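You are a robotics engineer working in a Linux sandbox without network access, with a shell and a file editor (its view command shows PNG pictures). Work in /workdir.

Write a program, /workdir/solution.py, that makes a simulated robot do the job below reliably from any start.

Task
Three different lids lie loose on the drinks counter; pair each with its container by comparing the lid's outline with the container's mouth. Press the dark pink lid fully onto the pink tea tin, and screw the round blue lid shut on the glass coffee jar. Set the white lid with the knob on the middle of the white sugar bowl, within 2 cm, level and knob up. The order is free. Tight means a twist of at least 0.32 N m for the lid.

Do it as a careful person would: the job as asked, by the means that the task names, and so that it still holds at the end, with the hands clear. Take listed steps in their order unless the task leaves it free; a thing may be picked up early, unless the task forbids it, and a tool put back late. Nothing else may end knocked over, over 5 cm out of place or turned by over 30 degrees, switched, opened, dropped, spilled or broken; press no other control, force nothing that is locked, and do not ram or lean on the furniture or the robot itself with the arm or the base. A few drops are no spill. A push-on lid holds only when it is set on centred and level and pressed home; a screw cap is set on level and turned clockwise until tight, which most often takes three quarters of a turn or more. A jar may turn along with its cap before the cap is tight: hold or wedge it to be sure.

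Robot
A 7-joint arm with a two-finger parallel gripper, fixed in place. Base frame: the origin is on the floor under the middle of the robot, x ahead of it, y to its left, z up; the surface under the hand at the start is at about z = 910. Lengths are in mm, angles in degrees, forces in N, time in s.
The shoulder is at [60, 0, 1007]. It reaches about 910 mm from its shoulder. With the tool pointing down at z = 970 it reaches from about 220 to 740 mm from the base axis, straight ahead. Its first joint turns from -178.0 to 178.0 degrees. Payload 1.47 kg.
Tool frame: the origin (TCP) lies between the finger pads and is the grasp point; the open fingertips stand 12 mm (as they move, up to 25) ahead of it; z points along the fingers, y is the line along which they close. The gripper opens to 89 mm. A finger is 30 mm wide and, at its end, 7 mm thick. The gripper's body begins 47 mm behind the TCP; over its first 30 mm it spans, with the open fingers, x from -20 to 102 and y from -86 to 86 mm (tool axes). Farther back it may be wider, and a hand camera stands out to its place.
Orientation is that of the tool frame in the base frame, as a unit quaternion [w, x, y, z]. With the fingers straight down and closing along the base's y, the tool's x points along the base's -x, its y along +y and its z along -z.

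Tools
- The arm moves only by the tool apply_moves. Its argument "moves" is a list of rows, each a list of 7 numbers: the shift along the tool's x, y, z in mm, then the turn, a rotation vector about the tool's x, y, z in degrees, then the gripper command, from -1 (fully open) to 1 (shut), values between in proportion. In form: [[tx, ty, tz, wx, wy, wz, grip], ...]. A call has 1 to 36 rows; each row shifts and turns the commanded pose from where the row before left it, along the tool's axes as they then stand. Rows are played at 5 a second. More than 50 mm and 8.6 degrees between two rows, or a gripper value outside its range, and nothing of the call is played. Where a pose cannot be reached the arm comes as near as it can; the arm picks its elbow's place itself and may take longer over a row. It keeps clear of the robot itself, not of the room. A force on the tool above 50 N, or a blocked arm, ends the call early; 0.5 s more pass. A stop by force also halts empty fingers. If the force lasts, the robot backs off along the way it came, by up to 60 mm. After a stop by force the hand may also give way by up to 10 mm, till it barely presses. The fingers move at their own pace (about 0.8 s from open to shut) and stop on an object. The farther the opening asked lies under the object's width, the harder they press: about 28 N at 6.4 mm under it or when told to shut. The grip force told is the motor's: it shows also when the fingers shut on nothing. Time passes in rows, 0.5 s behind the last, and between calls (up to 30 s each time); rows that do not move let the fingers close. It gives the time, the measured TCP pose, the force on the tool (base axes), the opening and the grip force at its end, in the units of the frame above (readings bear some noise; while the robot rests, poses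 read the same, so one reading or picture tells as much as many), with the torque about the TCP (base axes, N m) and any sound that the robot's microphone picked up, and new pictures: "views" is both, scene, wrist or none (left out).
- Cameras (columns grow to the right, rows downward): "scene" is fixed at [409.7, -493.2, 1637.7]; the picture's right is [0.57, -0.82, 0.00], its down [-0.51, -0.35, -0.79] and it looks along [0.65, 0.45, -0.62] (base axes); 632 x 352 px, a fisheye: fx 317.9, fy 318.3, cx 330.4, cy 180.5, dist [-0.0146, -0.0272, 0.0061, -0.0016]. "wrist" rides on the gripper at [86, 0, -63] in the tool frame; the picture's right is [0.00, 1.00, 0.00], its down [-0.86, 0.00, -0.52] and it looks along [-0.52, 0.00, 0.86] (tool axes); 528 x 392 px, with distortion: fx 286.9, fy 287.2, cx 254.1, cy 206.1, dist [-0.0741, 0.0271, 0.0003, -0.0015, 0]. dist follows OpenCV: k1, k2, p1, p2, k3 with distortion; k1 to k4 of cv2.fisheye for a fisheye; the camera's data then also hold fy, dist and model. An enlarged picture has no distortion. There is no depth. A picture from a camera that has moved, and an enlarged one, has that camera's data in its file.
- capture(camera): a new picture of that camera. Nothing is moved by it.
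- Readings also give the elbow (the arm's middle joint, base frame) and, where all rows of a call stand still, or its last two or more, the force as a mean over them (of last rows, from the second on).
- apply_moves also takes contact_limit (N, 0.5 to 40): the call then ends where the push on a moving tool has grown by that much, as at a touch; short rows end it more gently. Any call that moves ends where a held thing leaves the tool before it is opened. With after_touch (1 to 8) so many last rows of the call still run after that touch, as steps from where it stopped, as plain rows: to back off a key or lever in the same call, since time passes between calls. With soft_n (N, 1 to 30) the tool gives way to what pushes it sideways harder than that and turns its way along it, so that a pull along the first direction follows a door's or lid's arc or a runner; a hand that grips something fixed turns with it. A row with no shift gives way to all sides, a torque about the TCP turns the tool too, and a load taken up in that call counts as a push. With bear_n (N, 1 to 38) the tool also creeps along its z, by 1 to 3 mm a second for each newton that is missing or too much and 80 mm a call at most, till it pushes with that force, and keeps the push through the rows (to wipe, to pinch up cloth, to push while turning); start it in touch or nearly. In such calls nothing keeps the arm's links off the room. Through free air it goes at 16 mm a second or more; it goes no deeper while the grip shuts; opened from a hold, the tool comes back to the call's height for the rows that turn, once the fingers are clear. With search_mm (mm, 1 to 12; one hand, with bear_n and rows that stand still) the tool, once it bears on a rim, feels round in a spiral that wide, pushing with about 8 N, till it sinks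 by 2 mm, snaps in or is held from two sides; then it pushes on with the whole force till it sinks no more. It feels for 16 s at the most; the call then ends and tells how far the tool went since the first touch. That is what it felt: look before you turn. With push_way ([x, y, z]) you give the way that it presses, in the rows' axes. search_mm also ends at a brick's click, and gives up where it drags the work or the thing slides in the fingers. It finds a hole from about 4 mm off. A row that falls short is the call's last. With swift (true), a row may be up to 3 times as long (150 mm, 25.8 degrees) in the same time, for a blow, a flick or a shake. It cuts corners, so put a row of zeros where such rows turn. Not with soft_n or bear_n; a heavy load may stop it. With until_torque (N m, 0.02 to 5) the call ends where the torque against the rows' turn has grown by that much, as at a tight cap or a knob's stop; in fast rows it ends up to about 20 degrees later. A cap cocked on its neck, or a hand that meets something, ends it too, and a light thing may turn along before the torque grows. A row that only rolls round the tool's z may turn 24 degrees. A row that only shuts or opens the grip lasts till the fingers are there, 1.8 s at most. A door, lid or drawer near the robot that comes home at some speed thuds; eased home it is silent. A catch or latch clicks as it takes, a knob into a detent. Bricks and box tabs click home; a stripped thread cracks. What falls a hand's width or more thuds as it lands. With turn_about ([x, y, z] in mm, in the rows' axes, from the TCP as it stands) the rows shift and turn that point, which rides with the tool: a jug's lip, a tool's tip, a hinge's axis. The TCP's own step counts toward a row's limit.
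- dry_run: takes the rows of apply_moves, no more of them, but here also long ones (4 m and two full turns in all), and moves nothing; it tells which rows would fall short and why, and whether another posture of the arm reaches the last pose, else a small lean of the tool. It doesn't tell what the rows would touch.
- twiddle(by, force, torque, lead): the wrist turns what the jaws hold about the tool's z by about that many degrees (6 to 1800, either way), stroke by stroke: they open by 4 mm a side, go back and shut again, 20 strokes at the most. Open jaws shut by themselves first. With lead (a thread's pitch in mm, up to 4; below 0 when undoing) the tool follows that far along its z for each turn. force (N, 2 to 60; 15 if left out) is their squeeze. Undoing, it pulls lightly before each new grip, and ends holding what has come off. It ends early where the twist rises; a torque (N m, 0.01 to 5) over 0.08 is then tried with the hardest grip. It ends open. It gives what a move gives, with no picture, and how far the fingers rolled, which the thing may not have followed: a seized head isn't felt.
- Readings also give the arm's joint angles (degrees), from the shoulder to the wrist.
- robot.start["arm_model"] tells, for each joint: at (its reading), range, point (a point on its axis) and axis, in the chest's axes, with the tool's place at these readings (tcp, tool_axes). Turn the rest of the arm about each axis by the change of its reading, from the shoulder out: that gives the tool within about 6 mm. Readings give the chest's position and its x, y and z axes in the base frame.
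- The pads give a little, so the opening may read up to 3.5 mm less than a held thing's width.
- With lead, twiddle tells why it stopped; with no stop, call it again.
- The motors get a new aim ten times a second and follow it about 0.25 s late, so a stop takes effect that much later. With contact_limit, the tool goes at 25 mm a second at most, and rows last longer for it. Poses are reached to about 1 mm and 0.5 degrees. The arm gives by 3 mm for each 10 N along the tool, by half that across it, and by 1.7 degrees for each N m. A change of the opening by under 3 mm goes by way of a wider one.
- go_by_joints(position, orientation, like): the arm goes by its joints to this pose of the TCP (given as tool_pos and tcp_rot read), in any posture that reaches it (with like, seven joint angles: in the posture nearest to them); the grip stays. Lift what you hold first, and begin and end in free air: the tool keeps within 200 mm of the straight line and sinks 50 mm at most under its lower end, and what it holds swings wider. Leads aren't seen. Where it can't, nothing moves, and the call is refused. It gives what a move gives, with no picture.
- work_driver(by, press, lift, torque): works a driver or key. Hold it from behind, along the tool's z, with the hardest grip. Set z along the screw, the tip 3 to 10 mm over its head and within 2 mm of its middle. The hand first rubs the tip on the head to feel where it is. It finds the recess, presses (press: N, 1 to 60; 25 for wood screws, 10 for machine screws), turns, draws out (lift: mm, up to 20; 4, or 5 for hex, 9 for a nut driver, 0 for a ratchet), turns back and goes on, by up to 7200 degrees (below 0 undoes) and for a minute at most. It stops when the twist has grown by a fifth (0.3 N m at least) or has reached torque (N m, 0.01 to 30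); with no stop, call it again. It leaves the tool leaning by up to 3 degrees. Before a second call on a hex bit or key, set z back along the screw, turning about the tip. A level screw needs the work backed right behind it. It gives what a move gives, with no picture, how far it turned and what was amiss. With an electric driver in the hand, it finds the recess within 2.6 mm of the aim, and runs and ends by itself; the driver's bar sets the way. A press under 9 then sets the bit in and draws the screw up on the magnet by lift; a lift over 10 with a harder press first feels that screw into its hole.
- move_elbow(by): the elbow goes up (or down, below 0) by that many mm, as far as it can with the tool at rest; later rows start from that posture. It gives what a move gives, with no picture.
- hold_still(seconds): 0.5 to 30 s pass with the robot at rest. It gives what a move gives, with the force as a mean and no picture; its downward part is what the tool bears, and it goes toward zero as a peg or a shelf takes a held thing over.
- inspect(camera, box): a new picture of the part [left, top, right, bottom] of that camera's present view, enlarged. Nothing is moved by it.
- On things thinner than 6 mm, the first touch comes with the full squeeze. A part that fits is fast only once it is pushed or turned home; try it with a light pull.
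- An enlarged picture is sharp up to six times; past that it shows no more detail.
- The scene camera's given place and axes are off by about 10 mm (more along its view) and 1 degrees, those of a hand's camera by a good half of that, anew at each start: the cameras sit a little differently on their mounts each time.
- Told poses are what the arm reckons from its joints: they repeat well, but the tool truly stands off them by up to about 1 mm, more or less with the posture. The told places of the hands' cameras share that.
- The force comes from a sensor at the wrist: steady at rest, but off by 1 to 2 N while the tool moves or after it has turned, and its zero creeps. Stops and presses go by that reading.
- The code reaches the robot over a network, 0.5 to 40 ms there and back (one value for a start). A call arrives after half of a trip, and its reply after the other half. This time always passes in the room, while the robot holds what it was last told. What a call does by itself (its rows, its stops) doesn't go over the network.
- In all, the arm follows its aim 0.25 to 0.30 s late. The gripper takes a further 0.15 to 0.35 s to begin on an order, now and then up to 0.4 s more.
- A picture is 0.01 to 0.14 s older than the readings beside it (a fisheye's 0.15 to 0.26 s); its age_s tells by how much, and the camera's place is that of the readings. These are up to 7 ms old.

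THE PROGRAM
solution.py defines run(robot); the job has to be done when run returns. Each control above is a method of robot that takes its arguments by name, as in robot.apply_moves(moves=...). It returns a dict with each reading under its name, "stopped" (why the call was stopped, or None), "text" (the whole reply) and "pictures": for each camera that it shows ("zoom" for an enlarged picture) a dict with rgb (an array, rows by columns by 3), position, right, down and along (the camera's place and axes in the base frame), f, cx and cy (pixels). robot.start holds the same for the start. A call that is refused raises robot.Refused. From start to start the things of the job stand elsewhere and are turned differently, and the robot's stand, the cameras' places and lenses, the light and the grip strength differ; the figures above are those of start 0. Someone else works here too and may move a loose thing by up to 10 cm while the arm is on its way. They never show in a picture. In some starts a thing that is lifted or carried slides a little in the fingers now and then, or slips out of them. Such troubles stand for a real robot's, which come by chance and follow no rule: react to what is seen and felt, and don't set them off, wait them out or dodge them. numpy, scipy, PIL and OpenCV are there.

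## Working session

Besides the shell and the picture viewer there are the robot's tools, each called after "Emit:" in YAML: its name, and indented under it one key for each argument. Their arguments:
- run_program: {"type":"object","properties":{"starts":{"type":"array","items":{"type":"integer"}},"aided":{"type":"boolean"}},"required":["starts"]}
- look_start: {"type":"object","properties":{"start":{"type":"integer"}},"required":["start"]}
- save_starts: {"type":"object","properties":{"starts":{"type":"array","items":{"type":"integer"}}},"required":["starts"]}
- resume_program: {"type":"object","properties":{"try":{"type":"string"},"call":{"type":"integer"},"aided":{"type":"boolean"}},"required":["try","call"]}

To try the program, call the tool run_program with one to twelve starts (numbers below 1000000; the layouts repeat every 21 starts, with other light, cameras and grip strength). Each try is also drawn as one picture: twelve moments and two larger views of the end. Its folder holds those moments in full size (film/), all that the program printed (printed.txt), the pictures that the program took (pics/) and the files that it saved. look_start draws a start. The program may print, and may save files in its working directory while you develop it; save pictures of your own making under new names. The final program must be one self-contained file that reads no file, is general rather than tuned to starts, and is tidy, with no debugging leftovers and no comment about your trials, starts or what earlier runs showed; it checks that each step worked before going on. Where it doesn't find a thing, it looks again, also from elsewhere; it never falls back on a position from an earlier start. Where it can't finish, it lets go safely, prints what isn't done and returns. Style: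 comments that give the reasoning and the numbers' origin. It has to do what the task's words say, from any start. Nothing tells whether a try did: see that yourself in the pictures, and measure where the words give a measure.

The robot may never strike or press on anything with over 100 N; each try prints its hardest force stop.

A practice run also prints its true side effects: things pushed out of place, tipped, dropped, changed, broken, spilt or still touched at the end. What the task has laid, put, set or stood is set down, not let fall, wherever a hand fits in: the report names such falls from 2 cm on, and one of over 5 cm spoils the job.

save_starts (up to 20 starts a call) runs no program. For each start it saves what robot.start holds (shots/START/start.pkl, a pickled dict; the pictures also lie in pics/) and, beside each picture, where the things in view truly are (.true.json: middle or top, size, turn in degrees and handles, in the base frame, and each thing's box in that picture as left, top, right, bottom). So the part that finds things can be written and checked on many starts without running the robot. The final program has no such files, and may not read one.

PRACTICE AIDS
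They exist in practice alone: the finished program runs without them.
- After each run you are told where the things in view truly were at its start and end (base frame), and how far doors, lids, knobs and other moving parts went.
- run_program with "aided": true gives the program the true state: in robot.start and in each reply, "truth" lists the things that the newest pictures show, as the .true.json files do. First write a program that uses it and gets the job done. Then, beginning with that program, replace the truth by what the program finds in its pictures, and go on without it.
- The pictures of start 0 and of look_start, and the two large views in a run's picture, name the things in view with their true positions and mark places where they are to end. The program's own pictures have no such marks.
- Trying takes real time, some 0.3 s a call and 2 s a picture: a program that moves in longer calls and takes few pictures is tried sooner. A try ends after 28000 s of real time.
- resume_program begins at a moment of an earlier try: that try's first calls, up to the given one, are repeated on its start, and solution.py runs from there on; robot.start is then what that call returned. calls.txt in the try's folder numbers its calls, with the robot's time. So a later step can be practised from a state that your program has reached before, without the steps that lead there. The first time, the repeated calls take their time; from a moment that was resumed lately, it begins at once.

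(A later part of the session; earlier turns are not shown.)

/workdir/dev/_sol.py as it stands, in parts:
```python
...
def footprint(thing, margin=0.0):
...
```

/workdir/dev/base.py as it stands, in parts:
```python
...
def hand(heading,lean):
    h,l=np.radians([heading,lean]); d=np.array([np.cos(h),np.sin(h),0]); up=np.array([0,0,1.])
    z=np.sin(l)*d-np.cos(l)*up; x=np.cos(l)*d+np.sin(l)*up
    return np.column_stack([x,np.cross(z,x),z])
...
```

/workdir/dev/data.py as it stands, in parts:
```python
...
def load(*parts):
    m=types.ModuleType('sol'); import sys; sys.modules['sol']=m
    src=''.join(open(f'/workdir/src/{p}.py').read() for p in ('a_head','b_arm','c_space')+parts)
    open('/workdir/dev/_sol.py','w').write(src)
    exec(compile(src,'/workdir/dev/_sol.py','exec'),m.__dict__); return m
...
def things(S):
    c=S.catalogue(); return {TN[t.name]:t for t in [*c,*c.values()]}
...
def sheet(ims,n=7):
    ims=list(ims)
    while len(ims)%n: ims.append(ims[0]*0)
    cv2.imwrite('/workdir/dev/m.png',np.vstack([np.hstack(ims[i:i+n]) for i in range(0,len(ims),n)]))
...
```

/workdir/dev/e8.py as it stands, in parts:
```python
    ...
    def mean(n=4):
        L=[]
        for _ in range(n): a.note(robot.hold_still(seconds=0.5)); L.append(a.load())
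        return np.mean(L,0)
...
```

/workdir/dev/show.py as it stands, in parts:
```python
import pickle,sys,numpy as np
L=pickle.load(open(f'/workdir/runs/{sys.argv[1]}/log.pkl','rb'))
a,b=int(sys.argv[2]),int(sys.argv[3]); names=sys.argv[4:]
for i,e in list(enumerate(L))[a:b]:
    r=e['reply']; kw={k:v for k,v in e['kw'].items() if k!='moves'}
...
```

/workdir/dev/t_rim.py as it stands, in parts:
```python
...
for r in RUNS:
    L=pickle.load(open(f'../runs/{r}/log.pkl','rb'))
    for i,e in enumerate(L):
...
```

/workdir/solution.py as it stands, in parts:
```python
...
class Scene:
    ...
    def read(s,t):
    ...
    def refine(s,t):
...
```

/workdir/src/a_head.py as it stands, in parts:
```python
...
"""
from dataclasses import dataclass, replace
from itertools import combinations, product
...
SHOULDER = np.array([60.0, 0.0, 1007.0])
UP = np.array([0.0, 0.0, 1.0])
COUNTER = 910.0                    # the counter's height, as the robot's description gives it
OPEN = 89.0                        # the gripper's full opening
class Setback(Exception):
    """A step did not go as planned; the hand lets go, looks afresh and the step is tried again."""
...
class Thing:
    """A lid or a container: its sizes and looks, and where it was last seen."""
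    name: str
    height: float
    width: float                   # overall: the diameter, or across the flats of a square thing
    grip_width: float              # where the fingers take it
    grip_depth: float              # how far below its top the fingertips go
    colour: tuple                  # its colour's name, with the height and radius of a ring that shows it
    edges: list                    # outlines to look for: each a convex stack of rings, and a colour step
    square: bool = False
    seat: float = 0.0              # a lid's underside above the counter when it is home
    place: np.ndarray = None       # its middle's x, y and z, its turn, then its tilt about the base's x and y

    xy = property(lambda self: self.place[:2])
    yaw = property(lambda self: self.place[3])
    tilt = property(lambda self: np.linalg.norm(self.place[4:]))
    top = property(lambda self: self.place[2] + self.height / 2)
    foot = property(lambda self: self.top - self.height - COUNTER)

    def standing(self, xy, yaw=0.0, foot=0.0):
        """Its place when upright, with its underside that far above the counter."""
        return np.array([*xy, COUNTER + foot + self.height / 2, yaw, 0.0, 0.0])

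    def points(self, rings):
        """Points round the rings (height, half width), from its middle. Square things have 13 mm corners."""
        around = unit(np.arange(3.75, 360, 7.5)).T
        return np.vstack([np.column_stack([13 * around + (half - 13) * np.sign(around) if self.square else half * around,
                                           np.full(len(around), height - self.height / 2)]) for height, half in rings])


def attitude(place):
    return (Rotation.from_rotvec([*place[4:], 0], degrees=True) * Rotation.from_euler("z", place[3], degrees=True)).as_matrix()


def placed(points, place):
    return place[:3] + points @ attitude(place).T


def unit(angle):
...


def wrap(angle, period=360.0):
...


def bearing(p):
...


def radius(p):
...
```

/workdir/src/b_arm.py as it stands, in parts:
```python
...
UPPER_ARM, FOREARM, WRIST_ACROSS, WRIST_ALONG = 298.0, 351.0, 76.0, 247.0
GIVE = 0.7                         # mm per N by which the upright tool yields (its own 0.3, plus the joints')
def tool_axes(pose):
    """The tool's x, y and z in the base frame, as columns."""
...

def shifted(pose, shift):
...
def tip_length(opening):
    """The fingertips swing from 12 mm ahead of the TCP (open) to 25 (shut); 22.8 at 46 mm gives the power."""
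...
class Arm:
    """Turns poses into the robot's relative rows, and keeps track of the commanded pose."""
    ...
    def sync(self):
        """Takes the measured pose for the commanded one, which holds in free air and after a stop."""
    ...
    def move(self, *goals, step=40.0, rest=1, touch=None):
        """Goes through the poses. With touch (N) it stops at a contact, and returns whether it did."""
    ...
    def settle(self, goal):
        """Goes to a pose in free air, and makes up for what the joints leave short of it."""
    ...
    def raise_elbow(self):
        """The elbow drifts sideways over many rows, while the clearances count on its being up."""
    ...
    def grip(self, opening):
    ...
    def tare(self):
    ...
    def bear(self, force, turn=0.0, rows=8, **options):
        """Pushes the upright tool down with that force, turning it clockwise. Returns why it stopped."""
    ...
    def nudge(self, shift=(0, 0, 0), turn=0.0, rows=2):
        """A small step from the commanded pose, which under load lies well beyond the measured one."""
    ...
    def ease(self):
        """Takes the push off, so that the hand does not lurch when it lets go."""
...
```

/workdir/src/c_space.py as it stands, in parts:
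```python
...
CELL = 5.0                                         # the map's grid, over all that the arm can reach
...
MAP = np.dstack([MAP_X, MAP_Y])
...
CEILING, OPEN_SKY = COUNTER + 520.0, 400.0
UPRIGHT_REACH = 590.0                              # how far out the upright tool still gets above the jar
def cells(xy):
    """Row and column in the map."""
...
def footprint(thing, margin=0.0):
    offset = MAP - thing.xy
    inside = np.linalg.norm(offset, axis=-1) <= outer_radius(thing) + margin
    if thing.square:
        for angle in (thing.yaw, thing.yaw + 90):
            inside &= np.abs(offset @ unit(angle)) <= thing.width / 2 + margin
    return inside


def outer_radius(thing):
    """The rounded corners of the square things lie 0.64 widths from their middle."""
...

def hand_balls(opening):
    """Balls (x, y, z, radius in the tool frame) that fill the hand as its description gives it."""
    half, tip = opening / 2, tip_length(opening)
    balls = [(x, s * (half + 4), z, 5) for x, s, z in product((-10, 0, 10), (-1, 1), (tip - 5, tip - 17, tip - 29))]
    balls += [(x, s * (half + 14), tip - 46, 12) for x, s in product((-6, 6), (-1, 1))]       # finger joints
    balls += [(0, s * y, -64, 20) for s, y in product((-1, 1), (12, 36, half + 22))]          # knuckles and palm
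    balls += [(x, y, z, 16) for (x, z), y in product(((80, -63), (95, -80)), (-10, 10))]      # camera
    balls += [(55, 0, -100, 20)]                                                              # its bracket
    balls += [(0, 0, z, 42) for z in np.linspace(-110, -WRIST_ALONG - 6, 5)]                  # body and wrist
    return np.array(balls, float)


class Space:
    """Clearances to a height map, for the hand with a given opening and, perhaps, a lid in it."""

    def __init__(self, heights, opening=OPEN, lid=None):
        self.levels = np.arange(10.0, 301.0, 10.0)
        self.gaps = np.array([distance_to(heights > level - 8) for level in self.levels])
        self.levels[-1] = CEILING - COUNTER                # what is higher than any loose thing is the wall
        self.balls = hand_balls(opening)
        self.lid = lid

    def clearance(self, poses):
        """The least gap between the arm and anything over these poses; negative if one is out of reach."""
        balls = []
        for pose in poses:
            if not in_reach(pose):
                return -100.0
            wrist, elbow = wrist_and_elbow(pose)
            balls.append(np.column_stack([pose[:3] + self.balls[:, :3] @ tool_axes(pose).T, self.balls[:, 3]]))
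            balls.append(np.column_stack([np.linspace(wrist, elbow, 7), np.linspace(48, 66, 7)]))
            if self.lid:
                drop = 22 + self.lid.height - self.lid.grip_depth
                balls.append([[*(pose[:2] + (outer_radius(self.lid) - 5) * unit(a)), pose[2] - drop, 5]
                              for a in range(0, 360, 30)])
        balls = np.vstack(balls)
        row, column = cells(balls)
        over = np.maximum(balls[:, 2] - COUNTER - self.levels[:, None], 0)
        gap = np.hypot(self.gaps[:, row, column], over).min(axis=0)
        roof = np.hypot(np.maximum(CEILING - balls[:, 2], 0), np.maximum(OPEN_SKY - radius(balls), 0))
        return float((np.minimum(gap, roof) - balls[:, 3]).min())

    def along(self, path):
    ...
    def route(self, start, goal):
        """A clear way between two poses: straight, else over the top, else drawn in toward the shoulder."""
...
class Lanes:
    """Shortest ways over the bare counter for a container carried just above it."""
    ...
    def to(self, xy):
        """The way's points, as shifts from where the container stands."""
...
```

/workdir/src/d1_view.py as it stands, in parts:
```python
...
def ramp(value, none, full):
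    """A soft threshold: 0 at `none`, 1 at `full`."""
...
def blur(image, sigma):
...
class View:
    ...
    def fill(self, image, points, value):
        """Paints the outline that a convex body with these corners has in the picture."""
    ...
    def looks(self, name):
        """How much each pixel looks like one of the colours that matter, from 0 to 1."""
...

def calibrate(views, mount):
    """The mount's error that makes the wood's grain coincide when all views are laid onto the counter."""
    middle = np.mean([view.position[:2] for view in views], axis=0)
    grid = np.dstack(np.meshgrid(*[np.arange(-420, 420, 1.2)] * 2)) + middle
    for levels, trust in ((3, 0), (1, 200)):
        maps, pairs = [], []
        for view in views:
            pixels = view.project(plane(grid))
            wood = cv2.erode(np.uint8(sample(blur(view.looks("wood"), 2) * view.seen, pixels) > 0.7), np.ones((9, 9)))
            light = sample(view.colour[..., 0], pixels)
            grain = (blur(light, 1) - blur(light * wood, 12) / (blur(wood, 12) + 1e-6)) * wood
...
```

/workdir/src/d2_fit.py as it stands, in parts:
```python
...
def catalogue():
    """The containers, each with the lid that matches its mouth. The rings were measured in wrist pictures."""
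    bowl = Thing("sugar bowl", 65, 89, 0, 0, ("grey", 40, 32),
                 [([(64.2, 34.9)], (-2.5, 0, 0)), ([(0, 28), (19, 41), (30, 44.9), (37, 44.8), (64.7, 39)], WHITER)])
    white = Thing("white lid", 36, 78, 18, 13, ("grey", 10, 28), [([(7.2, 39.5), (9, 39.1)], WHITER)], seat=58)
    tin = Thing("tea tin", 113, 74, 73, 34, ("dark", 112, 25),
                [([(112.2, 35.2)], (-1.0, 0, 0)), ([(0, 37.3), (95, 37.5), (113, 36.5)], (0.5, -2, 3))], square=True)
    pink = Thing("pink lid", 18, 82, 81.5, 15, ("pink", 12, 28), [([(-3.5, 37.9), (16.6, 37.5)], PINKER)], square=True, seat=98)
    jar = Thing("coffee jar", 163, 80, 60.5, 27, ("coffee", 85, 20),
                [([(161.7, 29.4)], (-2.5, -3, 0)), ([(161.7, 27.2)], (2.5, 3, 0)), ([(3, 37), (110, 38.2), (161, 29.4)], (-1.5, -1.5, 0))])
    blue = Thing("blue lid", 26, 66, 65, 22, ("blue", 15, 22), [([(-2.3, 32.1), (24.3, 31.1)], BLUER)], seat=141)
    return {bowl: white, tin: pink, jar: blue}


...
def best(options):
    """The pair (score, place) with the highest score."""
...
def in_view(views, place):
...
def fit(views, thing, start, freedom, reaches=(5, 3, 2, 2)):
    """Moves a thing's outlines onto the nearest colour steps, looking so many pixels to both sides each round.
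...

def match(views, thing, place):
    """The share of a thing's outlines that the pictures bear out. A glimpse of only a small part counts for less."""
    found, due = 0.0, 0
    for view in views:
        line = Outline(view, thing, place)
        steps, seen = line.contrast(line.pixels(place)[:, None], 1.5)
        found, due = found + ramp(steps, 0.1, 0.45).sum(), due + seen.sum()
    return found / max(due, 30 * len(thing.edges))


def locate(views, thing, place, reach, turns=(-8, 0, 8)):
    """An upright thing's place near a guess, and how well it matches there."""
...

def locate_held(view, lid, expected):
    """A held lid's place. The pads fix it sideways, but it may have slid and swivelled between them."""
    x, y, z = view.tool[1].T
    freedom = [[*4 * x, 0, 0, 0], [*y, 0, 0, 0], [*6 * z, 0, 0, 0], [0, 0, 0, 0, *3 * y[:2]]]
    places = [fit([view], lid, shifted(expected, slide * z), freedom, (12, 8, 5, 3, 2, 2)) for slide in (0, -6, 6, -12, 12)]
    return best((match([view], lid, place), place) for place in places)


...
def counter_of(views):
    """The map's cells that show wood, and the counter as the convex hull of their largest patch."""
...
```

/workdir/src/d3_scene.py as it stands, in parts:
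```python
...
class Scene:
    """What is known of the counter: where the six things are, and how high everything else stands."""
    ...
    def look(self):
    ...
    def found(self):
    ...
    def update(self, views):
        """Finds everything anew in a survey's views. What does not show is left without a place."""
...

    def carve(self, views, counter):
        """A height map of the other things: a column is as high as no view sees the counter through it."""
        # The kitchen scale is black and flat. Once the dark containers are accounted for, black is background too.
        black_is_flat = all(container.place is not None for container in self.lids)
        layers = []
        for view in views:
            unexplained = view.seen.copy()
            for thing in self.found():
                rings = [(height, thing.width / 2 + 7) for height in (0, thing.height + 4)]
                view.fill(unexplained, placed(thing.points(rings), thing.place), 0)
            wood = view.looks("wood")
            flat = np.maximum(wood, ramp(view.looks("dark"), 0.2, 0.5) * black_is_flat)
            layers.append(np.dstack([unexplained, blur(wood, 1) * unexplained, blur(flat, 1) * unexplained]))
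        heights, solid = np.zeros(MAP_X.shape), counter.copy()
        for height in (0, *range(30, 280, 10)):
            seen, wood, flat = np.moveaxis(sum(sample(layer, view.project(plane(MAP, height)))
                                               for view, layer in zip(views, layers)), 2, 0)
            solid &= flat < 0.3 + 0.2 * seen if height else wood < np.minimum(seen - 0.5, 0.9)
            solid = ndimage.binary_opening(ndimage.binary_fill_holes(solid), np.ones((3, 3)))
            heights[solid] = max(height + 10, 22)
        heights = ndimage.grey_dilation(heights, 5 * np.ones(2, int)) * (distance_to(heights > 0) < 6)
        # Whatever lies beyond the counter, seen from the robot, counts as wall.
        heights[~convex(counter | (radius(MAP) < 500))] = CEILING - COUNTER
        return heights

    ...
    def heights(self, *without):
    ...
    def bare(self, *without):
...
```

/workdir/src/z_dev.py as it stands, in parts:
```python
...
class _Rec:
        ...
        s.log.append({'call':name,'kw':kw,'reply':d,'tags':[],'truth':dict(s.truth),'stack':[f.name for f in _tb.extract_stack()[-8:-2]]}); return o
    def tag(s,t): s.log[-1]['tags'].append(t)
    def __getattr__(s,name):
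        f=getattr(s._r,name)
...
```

```bash
cd /workdir && cp -r src src_old && python3 - <<'E'
def sub(f,*pairs):
    s=open('src/'+f).read()
    for a,b in pairs:
        assert a in s,(f,a); s=s.replace(a,b)
    open('src/'+f,'w').write(s)
sub('a_head.py',('''    tilt = property(lambda self: np.linalg.norm(self.place[4:]))
    top = property(lambda self: self.place[2] + self.height / 2)
    foot = property(lambda self: self.top - self.height - COUNTER)
''','''    tilt = property(lambda self: abs(wrap(np.linalg.norm(self.place[4:]))))
    top = property(lambda self: placed(self.body(), self.place)[:, 2].max())
    foot = property(lambda self: placed(self.body(), self.place)[:, 2].min() - COUNTER)
    home_top = property(lambda self: COUNTER + self.seat + self.height)
'''),('''

def attitude''','''
    def body(self):
        """Points that span it, from its middle."""
        return np.vstack([self.points(self.edges[-1][0]), UP * self.height / 2, -UP * self.height / 2])


def attitude'''),('''def placed(''','''def place_of(middle, axes):
    """The place of a thing with these axes: the reverse of attitude()."""
    tilt = np.degrees(np.arccos(np.clip(axes[2, 2], -1, 1))) * unit(np.degrees(np.arctan2(axes[0, 2], -axes[1, 2])))
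    turn = Rotation.from_rotvec([*-tilt, 0], degrees=True).as_matrix() @ axes
    return np.array([*middle, np.degrees(np.arctan2(turn[1, 0], turn[0, 0])), *tilt])


def overturned(place):
    return place_of(place[:3], attitude(place) * [1, -1, -1])


def placed('''))
sub('c_space.py',('''    if thing.square:
        for angle''','''    if thing.square and thing.tilt < 10:
        for angle'''),('''and, perhaps, a lid in it."""''','''and what it holds (points in the tool frame)."""'''),("opening=OPEN, lid=None)","opening=OPEN, load=())"),
('''hand_balls(opening)
        self.lid = lid
''','''np.vstack([hand_balls(opening), *[[*point, 2] for point in load]])
'''),('''            if self.lid:
                drop = 22 + self.lid.height - self.lid.grip_depth
                balls.append([[*(pose[:2] + (outer_radius(self.lid) - 5) * unit(a)), pose[2] - drop, 5]
                              for a in range(0, 360, 30)])
''',''))
sub('d2_fit.py',('''def match(views, thing, place):
    """The share of a thing's outlines that the pictures bear out. A glimpse of only a small part counts for less."""''','''def match(views, thing, place, unseen=0.0):
    """The share of a thing's outlines that the pictures bear out. If less than half shows, the rest counts as `unseen`."""'''),
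('''    return found / max(due, 30 * len(thing.edges))
''','''    missing = max(30 * len(thing.edges) - due, 0)
    return (found + unseen * missing) / (due + missing)
'''),("18, 13, (","18, 16, ("),('''def locate_held(''','''def locate_tumbled(views, lid, middle):
    """A lid's place near a point, however it lies: fits from all round the sphere, of which the best few are polished."""
    views, freedom = in_view(views, middle), np.diag([10, 10, 10, 10, 20, 20])
    reach = 12 * np.mean([view.focal[0] / np.linalg.norm(middle - view.position) for view in views] or 1)
    tilts = [(0, 0)] + [tilt * unit(axis) for tilt in (45, 90, 135) for axis in range(0, 360, 60)]
    options = []
    for tilt, yaw in product(tilts, (0, 45) if lid.square else (0,)):
        place = fit(views, lid, np.array([*middle, yaw, *tilt]), freedom, reach * np.array([1.5, 1, 1, 0.6, 0.4, 0.3]))
        options.append((match(views, lid, place), place))
    places = [fit(views, lid, place, freedom) for _, place in sorted(options, key=lambda option: -option[0])[:4]]
    return best((match(views, lid, place), place) for place in places)


def locate_held('''))
sub('d3_scene.py',('''        # The kitchen scale is black and flat. Once the dark containers are accounted for, black is background too.
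        black_is_flat = all(container.place is not None for container in self.lids)
''',''),('''            flat = np.maximum(wood, ramp(view.looks("dark"), 0.2, 0.5) * black_is_flat)
''','''            # The kitchen scale is flat, and the only black thing that is wider than a container.
            black = np.float32(ndimage.binary_fill_holes(blur(view.looks("dark"), 1) > 0.25))
            flat = np.maximum(wood, cv2.morphologyEx(black, cv2.MORPH_OPEN, cv2.getStructuringElement(cv2.MORPH_ELLIPSE, (57, 57))))
'''),('''wood = view.looks("wood")
''','''wood = cv2.morphologyEx(view.looks("wood"), cv2.MORPH_OPEN, np.ones((4, 4)))
'''),('''    def carve(self''','''    def refine(self, thing):
        """Measures a thing's place anew from close by."""
        view = self.look()
        score, place = locate([view], thing, thing.place, 20, (0,) if thing.tilt > 10 else (-8, 0, 8))
        self.arm.robot.tag("refine " + thing.name, thing, place, score)  # DEV
        if score < (0.4 if thing is self.jar else 0.5):
            raise Setback(f"the {thing.name} is not where it was")
        thing.place = place

    def in_hand(self, container, expected):
        """The place of a lid that is held over its container, after making sure that this is still there."""
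        view, lid = self.look(), self.lids[container]
        score, place = locate_held(view, lid, expected)
        self.arm.robot.tag("held " + lid.name, lid, place, score)  # DEV
        if score < 0.4:
            raise Setback(f"the {lid.name} does not sit right in the fingers")
        view.fill(view.seen, placed(1.1 * lid.body(), place), 0)
        if match([view], container, container.place, unseen=0.3) < 0.18:
            raise Setback(f"the {container.name} has moved")
        return place

    def covered(self, container):
        """Whether a container's lid was last seen level on its mouth."""
        lid = self.lids[container]
        return (container.place is not None and lid.place is not None and lid.tilt < 8
                and np.linalg.norm(lid.xy - container.xy) < 8 and abs(lid.top - lid.home_top) < 8)

    def carve(self'''))
E
cat > src/e_job.py <<'E'
# ---------------------------------------------------------------------------------------------- the job

HOVER = 55.0                       # from this far back along the tool, a thing shows whole between the fingers
SKIM = 12.0                        # containers are carried this far above the counter, so they cannot fall
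STROKE = 120                       # the hand's turn in one stroke on the cap
LAST_BEARING = 78.0                # farther left, the raised arm would meet the robot's own camera mast
CARRY_LEANS = (15, 25, 35, 45, 55)
LOW_LEANS = range(-35, 56, 15)     # beyond these, the camera or the wrist would meet the counter
ATTEMPTS = 10                      # setbacks allowed for each container


def ring_pose(toward, out, height, lean=0.0, turn=0.0):
    return np.array([*(SHOULDER[:2] + out * unit(toward)), COUNTER + height, toward + turn, lean])


def lookout(toward, far=False):
    """A pose in front of the wall cabinets that shows the counter from its front edge on, or up to the wall."""
    return ring_pose(toward, 345, 465, 61) if far else ring_pose(toward, 330, 420, 50)


def perch(toward, turn=0.0):
    """An upright pose above all loose things, on the way between the lookouts and the counter."""
    return ring_pose(toward, 380, 240, turn=turn)


def handle(thing):
    """The point between the pads at which a thing is taken, and its width there."""
    if thing.tilt > 60 and thing.grip_width < thing.width / 2:             # the knob is out of reach: take the disc
        return placed(UP * -9, thing.place), thing.width
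    return placed(UP * (thing.height / 2 - thing.grip_depth + 10), thing.place), thing.grip_width


def grasp_pose(thing, heading, lean):
    """The pose at which the fingers' lowest corner is 10 mm below the handle, and their ends straddle it."""
    (point, width), tilt = handle(thing), np.radians(lean)
    tip = tip_length(width)
    z = max(point[2] - 10, COUNTER + 3) + tip * np.cos(tilt) + 15 * abs(np.sin(tilt))      # a finger is 30 mm wide
    return np.array([*(point[:2] - unit(heading) * max(tip - 14, 0) * np.sin(tilt)), z, heading, lean])


def backed(pose, by=HOVER):
    return shifted(pose, -by * tool_axes(pose)[:, 2])


def headings(thing, xy=None):
    """The headings at which the fingers meet a thing squarely, with the last joint well inside its range."""
    toward, axes = bearing(thing.xy if xy is None else xy), attitude(thing.place)
    if thing.square:
        flats = [axis for axis in axes.T[:2] if abs(axis[2]) < np.abs(axes[2, :2]).min() + 0.15]
        turns = [np.degrees(np.arctan2(axis[1], axis[0])) + side - toward for axis in flats for side in (-90, 90)]
    elif 15 < thing.tilt < 165:
        turns = np.degrees(np.arctan2(axes[1, 2], axes[0, 2])) - toward + np.array([0, 180])
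    else:
        turns = range(-150, 151, 15)
    return [toward + turn for turn in sorted(map(wrap, turns), key=abs) if abs(turn) <= 160]


def pitch(place, heading):
    """The lean at which the hand, with this heading, would stand square on a thing's top."""
    normal = attitude(place)[:, 2]
    return np.degrees(np.arctan2(-normal[:2] @ unit(heading), normal[2]))


def merit(gap, pose):
    """Ranks poses: clearance counts up to 35 mm, then an unturned and upright hand."""
    return min(gap, 35.0) - 0.08 * abs(pose[3] - bearing(pose)) - 0.15 * abs(pose[4]) if gap > 4 else -np.inf


class Job:
    def __init__(self, robot):
        self.arm = Arm(robot)
        self.scene = Scene(self.arm)
        self.surveys = 0
        self.held = None               # the thing in the fingers
        self.taken_at = None           # the pose at which it was taken
        self.handled = set()           # lids that have been in the hand, and so may lie any way up
        self.homes = {}                # where containers stood before they were brought nearer
        self.closed = set()            # containers whose lids have been checked

    # ---- looking round

    def swing(self, goal):
        """Goes to a pose on an arc round the shoulder."""
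        start, end = ([bearing(p), radius(p), p[2] - COUNTER, p[4], p[3] - bearing(p)] for p in (self.arm.pose, goal))
        self.arm.move(*[ring_pose(*p) for p in np.linspace(start, end, 2 + int(abs(end[0] - start[0]) / 6))[1:]])

    def survey(self):
        """Looks at the whole counter from above, each time from other bearings."""
        arm, scene = self.arm, self.scene
        here = min(bearing(arm.pose), LAST_BEARING)
        if arm.pose[2] < perch(here)[2] + 20:
            self.travel(perch(here))
        elif abs(arm.pose[4]) < 10:
            self.swing(np.array([*arm.pose[:3], bearing(arm.pose), 0.0]))      # unwind the hand before it leans
            arm.raise_elbow()
        left = list(enumerate(np.arange(LAST_BEARING - 5 * self.surveys % 16, -150, -16)))
        self.surveys += 1
        views, wanted = [], left
        while wanted:
            index, toward = min(wanted, key=lambda stop: abs(stop[1] - bearing(arm.pose)))
            left.remove((index, toward))
            self.swing(lookout(toward, far=index % 2 == 0))
            views.append(scene.look())
            counter = counter_of(views)[1]
            if counter.sum() * CELL ** 2 > 300 ** 2:                           # a smaller patch may be anything brown
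                wanted = [stop for stop in left if counter[cells(ring_pose(stop[1], 500, 0))]]
        if scene.mount is None:
            if not counter.any():
                raise Setback("the counter is not to be seen")
            # Views with the hand rolled tell the mount's shift from its turn.
            facing = bearing(MAP[counter][radius(MAP[counter]).argmin()])
            self.swing(lookout(facing))
            rolled = []
            for turn in (0, 60, 120, -60, -120):
                self.swing(perch(facing, turn))
                rolled.append(scene.look())
            scene.mount = calibrate(views + rolled)
        scene.update(views)
        arm.robot.scene(scene)  # DEV

    # ---- moving and grasping

    def space(self, *without):
        if self.held not in self.scene.lids.values():
            return Space(self.scene.heights(*without))
        load = (placed(self.held.body()[::3], self.held.place) - self.taken_at[:3]) @ tool_axes(self.taken_at)
        return Space(self.scene.heights(self.held, *without), handle(self.held)[1], load)

    def travel(self, goal):
        arm = self.arm
        if arm.pose[2] > perch(0)[2] + 100:
            self.swing(perch(bearing(arm.pose)))
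        arm.move(*self.space().route(arm.pose, goal), step=30.0 if self.held else 45.0)
        arm.raise_elbow()

    def grasps(self, thing, leans, way=(), beneath=None):
        """The grasps of a thing with their merits, for which the hand also has to stay clear along a way."""
        space, options = self.space(thing, beneath), []
        for heading, lean in product(headings(thing), leans):
            pose = grasp_pose(thing, heading, lean)
            poses = [pose, backed(pose, HOVER / 2), backed(pose)] + [shifted(pose, s + UP * SKIM) for s in way]
            options.append((merit(space.clearance(poses), pose), pose))
        return [option for option in options if option[0] > -np.inf]

    def hover(self, thing, pose):
        """Goes to a pose over a thing and follows it until two looks agree. Returns the pose then."""
        self.travel(pose)
        planned = thing.xy
        for _ in range(4):
            before = thing.place
            self.scene.refine(thing)
            if np.linalg.norm(thing.xy - planned) > 20:
                raise Setback(f"the {thing.name} has moved")
            change = thing.place - before
            pose = pose + [*change[:3], change[3] * attitude(before)[2, 2], 0]
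            if np.linalg.norm(change[:2]) < 3:
                return pose
            self.arm.move(pose)
        raise Setback(f"the {thing.name} does not stand still")

    def take(self, thing, pose):
        arm = self.arm
        if pose is None:
            raise Setback(f"there is no room to take the {thing.name}")
        pose = backed(self.hover(thing, backed(pose)), -HOVER)
        arm.settle(backed(pose, 35))
        if arm.move(pose, step=5.0, touch=5.0):
            raise Setback(f"the hand touched something on its way to the {thing.name}")
        width = arm.grip(0.0)
        if abs(width - handle(thing)[1]) > 4:              # the pads give by up to 3.5 mm
            raise Setback(f"the fingers shut to {width:.0f} mm on the {thing.name}")
        self.held, self.taken_at = thing, pose
        self.handled.add(thing)

    def held_place(self):
        """Where the held thing is now, if it has not slid."""
        turn = self.arm.axes @ tool_axes(self.taken_at).T
        return place_of(self.arm.position + turn @ (self.held.place[:3] - self.taken_at[:3]), turn @ attitude(self.held.place))

    def release(self):
        """Opens the fingers and draws them straight back, as far as the wall cabinets leave room for the wrist."""
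        arm = self.arm
        arm.ease()
        arm.grip(OPEN)
        self.held = None
        headroom = (CEILING - 52 - arm.pose[2]) / np.cos(np.radians(arm.pose[4])) - WRIST_ALONG
        arm.move(backed(arm.pose, np.clip(headroom, 0, 45)), step=12.0)
        arm.sync()

    def lower(self, depth, force=3.0):
        """Goes down until it touches; returns the TCP's height there."""
        if not self.arm.move(shifted(self.arm.pose, -UP * depth), step=2.0, touch=force):
            raise Setback("nothing was felt where a touch was due")
        return self.arm.position[2]

    def let_go(self):
        """After a setback: sets down what is held, a lid where it was taken, and gets the hand clear."""
        arm = self.arm
        arm.tare()
        if self.held and arm.reading["opening"] > 8:
            with suppress(Setback):
                if self.held in self.scene.lids.values():
                    self.travel(shifted(self.taken_at, UP * 20))
            with suppress(Setback):
                if arm.reading["opening"] > 8:
                    self.lower(arm.pose[2] - self.taken_at[2] + 15)
        self.release()

    # ---- bringing containers within reach of the upright tool

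    def work_merit(self, space, container, xy):
        """How well a container could be closed at a place, and with which heading."""
        options = []
        for heading in headings(container, xy):
            over = np.array([*xy, container.top + 35, heading, 0.0])
            poses = [shifted(over, UP * 15), over]
            # A cap is turned in strokes to both sides of the heading.
            for turn in (0,) if container.square else range(-STROKE // 2, STROKE // 2 + 1, 15):
                poses.append(over + [0, 0, -35 if turn == 0 else -20, turn, 0])
            if container.square or abs(heading - bearing(xy)) <= 75:
                options.append((merit(space.clearance(poses), over), heading))
        return max(options)

    def carry(self, container, way):
        """Moves a container along a way just above the counter: by its rim, or by its lid once that is fast."""
        arm, lid = self.arm, self.scene.lids[container]
        part = lid if container in self.closed else container
        goal = container.xy + way[-1][:2]
        self.take(part, best(self.grasps(part, CARRY_LEANS, way, container))[1])
        self.held = container
        self.homes.setdefault(container, part.xy)
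        lifted = shifted(arm.pose, UP * SKIM)
        arm.move(lifted, step=4.0)
        way = way[:-1] + [np.append(goal - part.xy, 0.0)]
        if arm.move(*[shifted(lifted, shift) for shift in way], step=10.0, touch=5.0):
            raise Setback(f"the {container.name} touched something on its way")
        self.lower(SKIM + 12)
        part.place = shifted(part.place, np.append(arm.position[:2] - lifted[:2], 0.0))
        self.release()
        self.scene.refine(part)
        container.place = container.standing(part.xy, part.yaw)

    def bring_near(self, container):
        """Makes sure that the upright tool can work on a container, moving it as little as it may."""
        scene, lid = self.scene, self.scene.lids[container]
        space = self.space(container, lid)
        if self.work_merit(space, container, container.xy)[0] > 5 and radius(container.xy) < UPRIGHT_REACH + 8:
            return
        if scene.covered(container):
            self.lay_down(lid, container)                  # a loose lid is in the way of the grip on the rim
        lanes = Lanes(container, scene.bare(container))
        # Keep room round the container, and leave room for the hand that is to take its lid.
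        from_lid = np.linalg.norm(MAP - lid.xy, axis=-1)
        cost = lanes.cost + 4 * np.maximum(35 - lanes.gap, 0) + np.maximum(150 - from_lid, 0)
        cost[(radius(MAP) > UPRIGHT_REACH - 15) | (radius(MAP) < 380)] = np.inf
        while np.isfinite(cost.min()):
            spot = MAP.reshape(-1, 2)[cost.argmin()]
            way = lanes.to(spot)
            if self.work_merit(space, container, spot)[0] > 8 and self.grasps(container, CARRY_LEANS, way):
                return self.carry(container, way)
            cost[np.linalg.norm(MAP - spot, axis=-1) < 25] = np.inf
        raise Setback(f"there is no way to bring the {container.name} within reach")

    def put_back(self, container):
        """Returns a container to where it stood, or as near to that as there is room."""
        lanes = Lanes(container, self.scene.bare(container, self.scene.lids[container]))
        cost = np.linalg.norm(MAP - self.homes[container], axis=-1) + 1.5 * np.maximum(20 - lanes.gap, 0)
        cost[~np.isfinite(lanes.cost)] = np.inf
        self.carry(container, lanes.to(MAP.reshape(-1, 2)[cost.argmin()]))

    # ---- setting the lids on

    def approach(self, container):
        """The grasp of a container's lid, and the heading with which it is then set on."""
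        lid = self.scene.lids[container]
        space = self.space(container, lid)
        if container is not self.scene.bowl:
            return best(self.grasps(lid, [0]))[1], self.work_merit(space, container, container.xy)[1]
        # The bowl's lid needs no push, so a far bowl is reached by leaning the hand, from the grasp on.
        options = [(-np.inf, (None, None))]
        for lean in range(0, 51, 10):
            value, grasp = best(self.grasps(lid, [lean]))
            for heading in headings(container) if grasp is not None else ():
                over = np.array([*container.xy, grasp[2] - lid.foot + container.height + 22, heading, lean])
                gap = space.clearance([over, shifted(over, -UP * 32), backed(over, 30)])
                options.append((value + merit(gap, over), (grasp, heading)))
        return best(options)[1]

    def set_on(self, container):
        """Fetches a container's lid and leaves it level and centred in, or over, the mouth."""
        arm, scene, lid = self.arm, self.scene, self.scene.lids[container]
        grasp, heading = self.approach(container)
        if grasp is None:
            self.lay_down(lid, container)
            raise Setback(f"the {lid.name} had to be moved to where the hand has room")
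        lean = grasp[4]
        heading = self.hover(container, backed(np.array([*container.xy, container.top, heading, lean]), 45))[3]
        self.take(lid, grasp)
        arm.move(shifted(arm.pose, UP * 25), step=13.0, rest=0)
        drop = self.taken_at[2] - (lid.top - lid.height)
        self.travel(np.array([*container.xy, container.top + drop + 22, heading, lean]))
        # The lid may have slid on the way, so it is aligned by where it shows in the fingers now.
        place = scene.in_hand(container, self.held_place())
        pose = np.array([*container.xy, container.top + lid.height / 2 + 5, heading, lean - pitch(place, heading)])
        offset = tool_axes(pose) @ arm.axes.T @ (place[:3] - arm.position)
        self.sink(lid, shifted(pose, -offset), lid.home_top - lid.height / 2 - offset[2], container.height - lid.seat)
        lid.place = lid.standing(container.xy, container.yaw, lid.seat)
        self.release()

    def sink(self, lid, pose, home, overlap):
        """Lowers the held lid from a pose until the TCP is nearly at the height `home`.

        There is only about 1 mm of play. A lid that lands on the rim bears on the side toward which it has
        to go, and a light push shows that side in the wrist's torque.
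        """
        arm = self.arm
        arm.heard = ""
        for _ in range(10):
            arm.settle(pose)
            arm.tare()
            high = self.lower(pose[2] - home + 8) - home
            arm.robot.say(f"sink {lid.name} {high:.1f}")  # DEV
            if high < 0.55 * overlap:
                return
            arm.nudge(-UP * GIVE * 6)
            load = arm.load()
            side = np.array([-load[4], load[3], 0.0])
            arm.robot.say(f"{arm.position[2] - home:.1f} F{load[:3].round()} cop{(1000 * side[:2] / load[2]).round()}")  # DEV
            if arm.position[2] - home > overlap - 3:
                pose = shifted(pose, 0.8 * side / max(np.linalg.norm(side), 0.05))
            else:
                pose = np.array([*arm.position[:2], *pose[2:]])
        raise Setback(f"the {lid.name} does not find the mouth")

    # ---- making them fast

    def fingertips_on(self, lid, opening, heading, depth=14):
        """Sets both fingertips on a lid's top; returns the height at which they touch."""
        arm = self.arm
        arm.settle(np.array([*lid.xy, lid.top + tip_length(opening) + 10, heading, 0.0]))
        arm.grip(opening)
        arm.tare()
        return self.lower(depth) - tip_length(opening)

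    def press_lid(self, lid, heading):
        arm = self.arm
        for force in (30.0, 38.0):
            high = self.fingertips_on(lid, 50.0, heading) - lid.home_top
            arm.bear(force)
            arm.ease()
            after = self.fingertips_on(lid, 50.0, heading) - lid.home_top
            arm.robot.say(f"press {high:.1f} {after:.1f} {arm.heard}")  # DEV
            if after < (2.5 if "snap" in arm.heard else 1.0):
                return self.release()
        raise Setback(f"the {lid.name} does not go home")

    def screw_lid(self, lid, heading):
        """Turns the cap with the fingertips pressed on its top: the same push keeps the jar from turning along."""
        arm = self.arm
        for _ in range(8):
            high = self.fingertips_on(lid, 42.0, heading + STROKE / 2) - lid.home_top
            if high > 7:
                raise Setback(f"the {lid.name} sits high on the neck")
            arm.bear(28.0)
            twists, turned = [0.0, 0.0], 0
            while turned < STROKE and sum(t > 0.15 for t in twists) < 9 and np.mean(twists[-2:]) < 0.39:
                push, turn = (44.0, 3) if max(twists[-2:]) > 0.15 else (28.0, 12)
                load = arm.load()
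                arm.nudge(np.append(0.4 * load[:2], GIVE * (load[2] - push)), turn)
                twists.append(arm.load()[5])
                turned += turn
            arm.robot.say(f"screw {high:.1f} " + " ".join(f"{100 * t:.0f}" for t in twists[2:] if t > 0.1))  # DEV
            self.release()
            self.scene.refine(lid)
            if np.mean(twists[-2:]) >= 0.39:
                return
        raise Setback(f"the {lid.name} does not get tight")

    # ---- lids that have fallen

    def examine(self, lid, container):
        pass

    def lay_down(self, lid, container):
        pass

    # ---- the order of things

    def close(self, container):
        scene, lid = self.scene, self.scene.lids[container]
        if lid in self.handled or lid.tilt > 0:
            self.examine(lid, container)
        if container is not scene.bowl:
            self.bring_near(container)
        if not scene.covered(container):
            self.set_on(container)
        if container is scene.bowl:
            scene.refine(lid)
        else:
            heading = self.work_merit(self.space(container, lid), container, container.xy)[1]
            heading = self.hover(lid, np.array([*lid.xy, lid.top + 42, heading, 0.0]))[3]
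            (self.press_lid if container is scene.tin else self.screw_lid)(lid, heading)
            container.place = container.standing(lid.xy, lid.yaw)
        self.closed.add(container)

    def astray(self, container):
        """Whether a container has yet to be put back; 35 mm keeps well within the 5 cm allowed."""
        return container in self.homes and (container.place is None or np.linalg.norm(container.xy - self.homes[container]) > 35)

    def unfinished(self):
        return [c for c in self.scene.lids if not (c in self.closed and self.scene.covered(c)) or self.astray(c)]

    def advance(self, container):
        scene = self.scene
        for thing in (container, scene.lids[container]):
            if thing.place is None:
                raise Setback(f"the {thing.name} is not to be seen")
        if not (container in self.closed and scene.covered(container)):
            self.closed.discard(container)
            self.close(container)
        if self.astray(container):
            self.put_back(container)


def run(robot):
    job = Job(robot)
    setbacks = dict.fromkeys(job.scene.lids, 0)
    container = job.scene.bowl
    for _ in range(3 * ATTEMPTS):
        try:
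            job.survey()
            left = [c for c in job.unfinished() if setbacks[c] < ATTEMPTS]
            if not left:
                break
            container = min(left, key=setbacks.get)
            job.advance(container)
        except (Setback, robot.Refused) as why:
            print(f"Setback with the {container.name}: {why}")
            robot.say(f"SETBACK@{len(robot.log)}")  # DEV
            setbacks[container] += 1
            with suppress(Setback, robot.Refused):
                job.let_go()
    for container in job.unfinished():
        print(f"Not done: the {container.name} is not", "back in its place" if container in job.closed else "closed")
E
python3 - <<'E'
def sub(f,*pairs):
    s=open('/workdir/src/'+f).read()
    for a,b in pairs:
        assert a in s,(f,a); s=s.replace(a,b)
    open('/workdir/src/'+f,'w').write(s)
sub('a_head.py',("from dataclasses","from contextlib import suppress\nfrom dataclasses"))
sub('d1_view.py',("def calibrate(views, mount):","def calibrate(views):"),("    middle = np.mean([view.position","    mount, middle = np.zeros(6), np.mean([view.position"))
sub('z_dev.py',("    def tag(s,t): s.log[-1]['tags'].append(t)\n","""    def tag(s,t,thing=None,place=None,score=None): s.log[-1]['tags'].append(t); s.log[-1]['est']=(place,score)
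    def say(s,t): print(t,end='; '); s.log[-1].setdefault('say',[]).append(t)
    def scene(s,sc): s.log[-1]['scene']=dict(mount=sc.mount,places={t.name:t.place for t in sc.found()},clutter=cv2.imencode('.png',np.uint16(sc.clutter))[1],wood=cv2.imencode('.png',np.uint8(sc.wood))[1])
"""))
E
cat > dev/sub.py <<'E'
def sub(f,*pairs):
    s=open('/workdir/src/'+f).read()
    for a,b in pairs:
        assert s.count(a)==1,(f,s.count(a),a); s=s.replace(a,b)
    open('/workdir/src/'+f,'w').write(s)
def cut(f,a,b,new):
    s=open('/workdir/src/'+f).read(); i=s.index(a); j=s.index(b,i) if b else len(s)
    open('/workdir/src/'+f,'w').write(s[:i]+new+s[j:])
E
cat > dev/build.sh <<'E'
#!/bin/bash
cd /workdir; P="src/a_head.py src/b_arm.py src/c_space.py src/d1_view.py src/d2_fit.py src/d3_scene.py src/e_job.py"
if [ "$1" = final ]; then cat $P | grep -v '# DEV$' > solution.py; else cat $P $1 src/z_dev.py > solution.py; fi; python3 -m py_compile solution.py; wc -l solution.py
E
sed -i 's/^ATTEMPTS = 10 /ATTEMPTS = 4 /' src/e_job.py; dev/build.sh; cat dev/pr.sh
```

```text
1319 solution.py
#!/bin/bash
# print the output of the last N runs
for d in $(ls -d /workdir/runs/* | sort -V | tail -${1:-1}); do echo "== $d"; sed -e "s/\"joints allow a turn about the tool's z of\": \[[^]]*\],\? \?//" -e 's/\.0\b//g' -e 's/, /,/g' -e 's/  {}//' -e "s/{'mean force': [^}]*\],\?}//" -e 's/; the commanded pose now.*//' $d/printed.txt | grep -v "^ *$" | cut -c1-${2:-330}; done
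```

Emit:
run_program:
  starts: [0,4,6]
  aided: true

```text
start 0: the program ran to its end; ended at 432 s after 270 calls; force stops 0; side effects: none; picture: runs/023_start0/film.png
truly, at the start (base frame, mm): tea tin middle [422.0, 469.0, 966.0], turned 110.0 degrees; sugar bowl lid middle [124.0, 409.0, 928.0], turned 164.0 degrees; sugar bowl middle [344.0, 320.0, 942.0], turned -46.0 degrees; coffee jar middle [568.0, 521.0, 991.0], turned 40.0 degrees; lid middle [178.0, 263.0, 923.0], turned 135.0 degrees; lid middle [305.0, 192.0, 919.0], turned 135.0 degrees
truly, at the end (base frame, mm): tea tin middle [422.0, 469.0, 966.0], turned 110.0 degrees; sugar bowl lid middle [344.0, 319.0, 986.0], turned 132.0 degrees; sugar bowl middle [344.0, 320.0, 942.0], turned -46.0 degrees; coffee jar middle [570.0, 518.0, 991.0], turned 37.0 degrees; kitchen scale tare button middle [523.0, 21.0, 929.0], slid to -0.0 (shut 0.0, open 2.0)
truly, parts that move: third wall cupboard cupboard door turns from 0 (shut) to 94 (open) degrees: 0 at the start, 0 to 0 on the way, 0 at the end; kitchen scale tare button slides from 0 (shut) to 2 (open) mm: -0 at the start, -0 to -0 on the way, -0 at the end; left drinks counter cupboard door turns from 0 (shut) to 94 (open) degrees: 0 at the start, 0 to 0 on the way, 0 at the end
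sink white lid 0.2; sink pink lid 1.6; press 2.5 1.1 snap; Setback with the coffee jar: the coffee jar touched something on its way
SETBACK@115; sink blue lid 3.5; screw 3.5 ; screw 2.2 ; screw 0.9 19 31 36 43; Setback with the coffee jar: the coffee jar touched something on its way
SETBACK@228; cpu 62

start 4: the program ran to its end; ended at 520 s after 320 calls; force stops 0; side effects: water jug was pushed out of place; picture: runs/023_start4/film.png
truly, at the start (base frame, mm): tea tin middle [488.0, 498.0, 966.0], turned -32.0 degrees; sugar bowl lid middle [132.0, 580.0, 928.0], turned 140.0 degrees; sugar bowl middle [29.0, 671.0, 942.0], turned 137.0 degrees; coffee jar middle [242.0, 658.0, 991.0], turned -144.0 degrees; lid middle [170.0, 396.0, 919.0], turned 135.0 degrees; kitchen scale middle [332.0, 332.0, 919.0], turned -45.0 degrees; kitchen scale tare button middle [310.0, 233.0, 929.0], slid to -0.0 (shut 0.0, open 2.0); lid middle [42.0, 467.0, 923.0], turned 135.0 degrees
truly, at the end (base frame, mm): tea tin middle [291.0, 527.0, 966.0], turned -32.0 degrees; sugar bowl lid middle [29.0, 671.0, 986.0], turned 150.0 degrees; sugar bowl middle [29.0, 671.0, 942.0], turned 137.0 degrees; coffee jar middle [241.0, 661.0, 991.0], turned -154.0 degrees; kitchen scale tare button middle [310.0, 233.0, 929.0], slid to -0.0 (shut 0.0, open 2.0); right wall cupboard cupboard door middle [443.0, 373.0, 1780.0], turned to 0.0 degrees (shut 0.0, open 94.0)
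truly, parts that move: kitchen scale tare button slides from 0 (shut) to 2 (open) mm: -0 at the start, -0 to -0 on the way, -0 at the end; right wall cupboard cupboard door turns from 0 (shut) to 94 (open) degrees: 0 at the start, 0 to 0 on the way, 0 at the end; spray bottle trigger turns from 0 (shut) to 20 (open) degrees: -0 at the start, -0 to -0 on the way, -0 at the end
lid 0.5; Setback with the tea tin: stopped in row 2: the held thing left the tool; the commanded pose is now the measured one
SETBACK@86; sink blue lid 21.8; 21.7 F[ 1. -0.  7.] cop[-25. -13.]; sink blue lid 1.9; screw 2.7 ; screw 1.5 ; screw 0.1 26 26 36 38 38 42; Setback with the tea tin: stopped in row 2: the held thing left the tool; the commanded pose is now the measured one
SETBACK@265; Setback with the tea tin: stopped in row 2: the held thing left the tool; the commanded pose is now the measured one
SETBACK@287; Setback with the tea tin: stopped in row 2: the held thing left the tool; the commanded pose is now the measured one
SETBACK@311; Not done: the tea tin is not closed
cpu 61

start 6: the program ran to its end; ended at 470 s after 288 calls; force stops 0; side effects: none; picture: runs/023_start6/film.png
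truly, at the start (base frame, mm): tea tin middle [483.0, 431.0, 966.0], turned -4.0 degrees; sugar bowl lid middle [144.0, 506.0, 928.0], turned -27.0 degrees; sugar bowl middle [210.0, 397.0, 942.0], turned -13.0 degrees; coffee jar middle [523.0, 551.0, 991.0], turned -140.0 degrees; paper cup middle [-1.0, 536.0, 965.0], turned -25.0 degrees; lid middle [182.0, 267.0, 923.0], turned 135.0 degrees; water jug middle [282.0, 622.0, 1015.0], turned -65.0 degrees; lid middle [310.0, 197.0, 919.0], turned 135.0 degrees
truly, at the end (base frame, mm): tea tin middle [466.0, 405.0, 966.0], turned -4.0 degrees; sugar bowl lid middle [195.0, 349.0, 986.0], turned -39.0 degrees; sugar bowl middle [195.0, 348.0, 942.0], turned -8.0 degrees; coffee jar middle [525.0, 551.0, 991.0], turned -145.0 degrees; kitchen scale tare button middle [523.0, 21.0, 929.0], slid to -0.0 (shut 0.0, open 2.0)
truly, parts that move: third wall cupboard cupboard door turns from 0 (shut) to 94 (open) degrees: 0 at the start, 0 to 0 on the way, 0 at the end; kitchen scale tare button slides from 0 (shut) to 2 (open) mm: -0 at the start, -0 to -0 on the way, -0 at the end; left drinks counter cupboard door turns from 0 (shut) to 94 (open) degrees: 0 at the start, 0 to 0 on the way, 0 at the end
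Setback with the sugar bowl: the sugar bowl is not where it was
SETBACK@27; sink pink lid 13.9; 9.6 F[ 1. -1. -1.] cop[ 242. -194.]; sink pink lid 13.8; 13.3 F[-0. -0.  5.] cop[-35. -14.]; sink pink lid 2.3; press 2.1 1.0 snap; sink blue lid 3.1; screw 3.3 ; screw 1.7 ; screw 0.6 21 25 32 38 39 41; sink white lid 0.6; cpu 66
```

```bash
cd /workdir/dev; cat > maps.py <<'E'
from data import *; import sys
S=load('d1_view','d2_fit','d3_scene'); ims=[]; T={t.name:t for t in things(S).values()}
allv=sys.argv[1]=='all'
for r in [p.split('/')[-1] for a in sys.argv[2:] for p in sorted(glob.glob('../runs/'+a+'*'))]:
    L=pickle.load(open(f'../runs/{r}/log.pkl','rb')); E=[(i,e) for i,e in enumerate(L) if 'scene' in e]
    for i,e in E if allv else E[:1]:
        d=e['scene']; H=cv2.imdecode(d['clutter'],-1).astype(float); wood=cv2.imdecode(d['wood'],-1)>0
        for n,p in d['places'].items(): T[n].place=p; H=np.maximum(H,S.footprint(T[n])*(T[n].top-910))
        im=cv2.applyColorMap(np.uint8(np.clip(H*.85,0,255)),cv2.COLORMAP_TURBO); im[H==0]=0; im[wood&(H==0)]=(90,120,150)
        for n,k in e['truth'].items():
            if 'size' in k and 'door' not in n: y,x=S.cells(k['centre']); cv2.circle(im,(int(x),int(y)),2,(255,255,255),-1)
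            if n=='water jug' and i==E[0][0]: print(r,k)
        b=S.bearing(S.MAP[wood][S.radius(S.MAP[wood]).argmin()]); A=cv2.getRotationMatrix2D((192,210),b+90,1.6); A[:,2]+=[170-192,300-210]
        im=cv2.warpAffine(im,A,(400,250),flags=0); cv2.putText(im,f'{r[9:]} {i}',(3,243),0,.5,(255,255,255)); ims.append(im)
sheet(ims,4)
E
python3 maps.py all 023_start4 023_start6; python3 show.py 023_start4 76 88 pink; python3 - <<'E'
import pickle
L=pickle.load(open('/workdir/runs/023_start4/log.pkl','rb')); p=None
for i,e in enumerate(L):
    k=e['truth'].get('water jug'); k=k and (k['centre'],k['yaw'])
    if k!=p: print(i,k,e['stack'][-4:])
    p=k
E
```

```text
023_start6 {'name': 'water jug', 'centre': [282.0, 622.0, 1015.0], 'size': [175.0, 119.0, 210.0], 'yaw': -65.0, 'tilt': 0, 'foot_top_z': [910.0, 1120.0], 'handles': [[316.0, 549.0, 1044.0]]}
76 hover/travel/move 2  t137.7 [289.3,525.6,1068.5] F[-0.3,-0.3,0.1] T[0.05,-0.05,-0.01] o88.7 g0.1   | [290,525,1018] y58.0 t0
77 hover/refine/look capture {'camera': 'wrist'} | [290,525,1018] y58.0 t0
78 fingertips_on/settle/move 2  t138.7 [288.7,524.3,1058.3] F[-0.4,-0.5,-0.1] T[0.07,-0.06,-0.01] o88.7 g0.0   | [290,525,1018] y58.0 t0
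79 press_lid/fingertips_on/grip 2  t140.5 [288.7,524.3,1058.4] F[-0.1,-0.2,-0.1] T[0.02,-0.02,-0.01] o50.0 g0.0   | [290,525,1018] y58.0 t0
80 press_lid/fingertips_on/tare hold_still {'seconds': 0.5} t141.5 [288.7,524.3,1058.4] F[-0.1,-0.3,0.1] T[0.04,-0.02,-0.01] o50.0 g0.0   | [290,525,1018] y58.0 t0
81 fingertips_on/lower/move 8 {'contact_limit': 3.0} t143.5 [288.6,524.5,1050.2] F[-0.3,0.1,0.6] T[-0.04,-0.04,0] o50.0 g0.0  stopped in row 7: the force on the tool changed by as much as was asked | [290,525,1018] y58.0 t0
82 close/press_lid/bear 8 {'bear_n': 30.0} t145.6 [287.9,525.1,1047.6] F[-2.9,-7.2,29.8] T[-0.43,0.03,0] o52.9 g9.2 snap  | [290,526,1017] y58.0 t0
83 press_lid/ease/nudge 2  t146.6 [288.5,525.2,1048.6] F[-0.9,-2.1,8.4] T[-0.1,-0.01,0.02] o49.6 g1.6   | [290,526,1017] y58.0 t0
84 press_lid/ease/nudge 2  t147.6 [288.4,525.4,1048.9] F[-0.2,-0.2,2.2] T[-0.04,-0.01,0.01] o49.1 g0.2   | [290,526,1017] y58.0 t0
85 fingertips_on/settle/move 2  t148.6 [289.3,523.4,1054.7] F[-0.1,0.4,0.1] T[-0.07,-0.01,0.01] o49.1 g0.0  stopped in row 2: the held thing left the tool | [290,526,1017] y58.0 t0
86 run/let_go/tare hold_still {'seconds': 0.5} t149.6 [289.3,523.4,1055] F[-0.2,0.5,0.1] T[-0.08,-0.04,0] o49.1 g0.0   | [290,526,1017] y58.0 t0
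87 let_go/release/grip 2  t151.1 [289.3,523.4,1055] F[0,0.5,0.1] T[-0.07,-0.01,0] o88.7 g0.1   | [290,526,1017] y58.0 t0
21 ([141.0, 820.0, 1015.0], -65.0) ['set_on', 'hover', 'travel', 'move']
218 ([177.0, 834.0, 1015.0], -21.0) ['advance', 'put_back', 'carry', 'move']
219 ([178.0, 835.0, 1015.0], -19.0) ['advance', 'put_back', 'carry', 'move']
```

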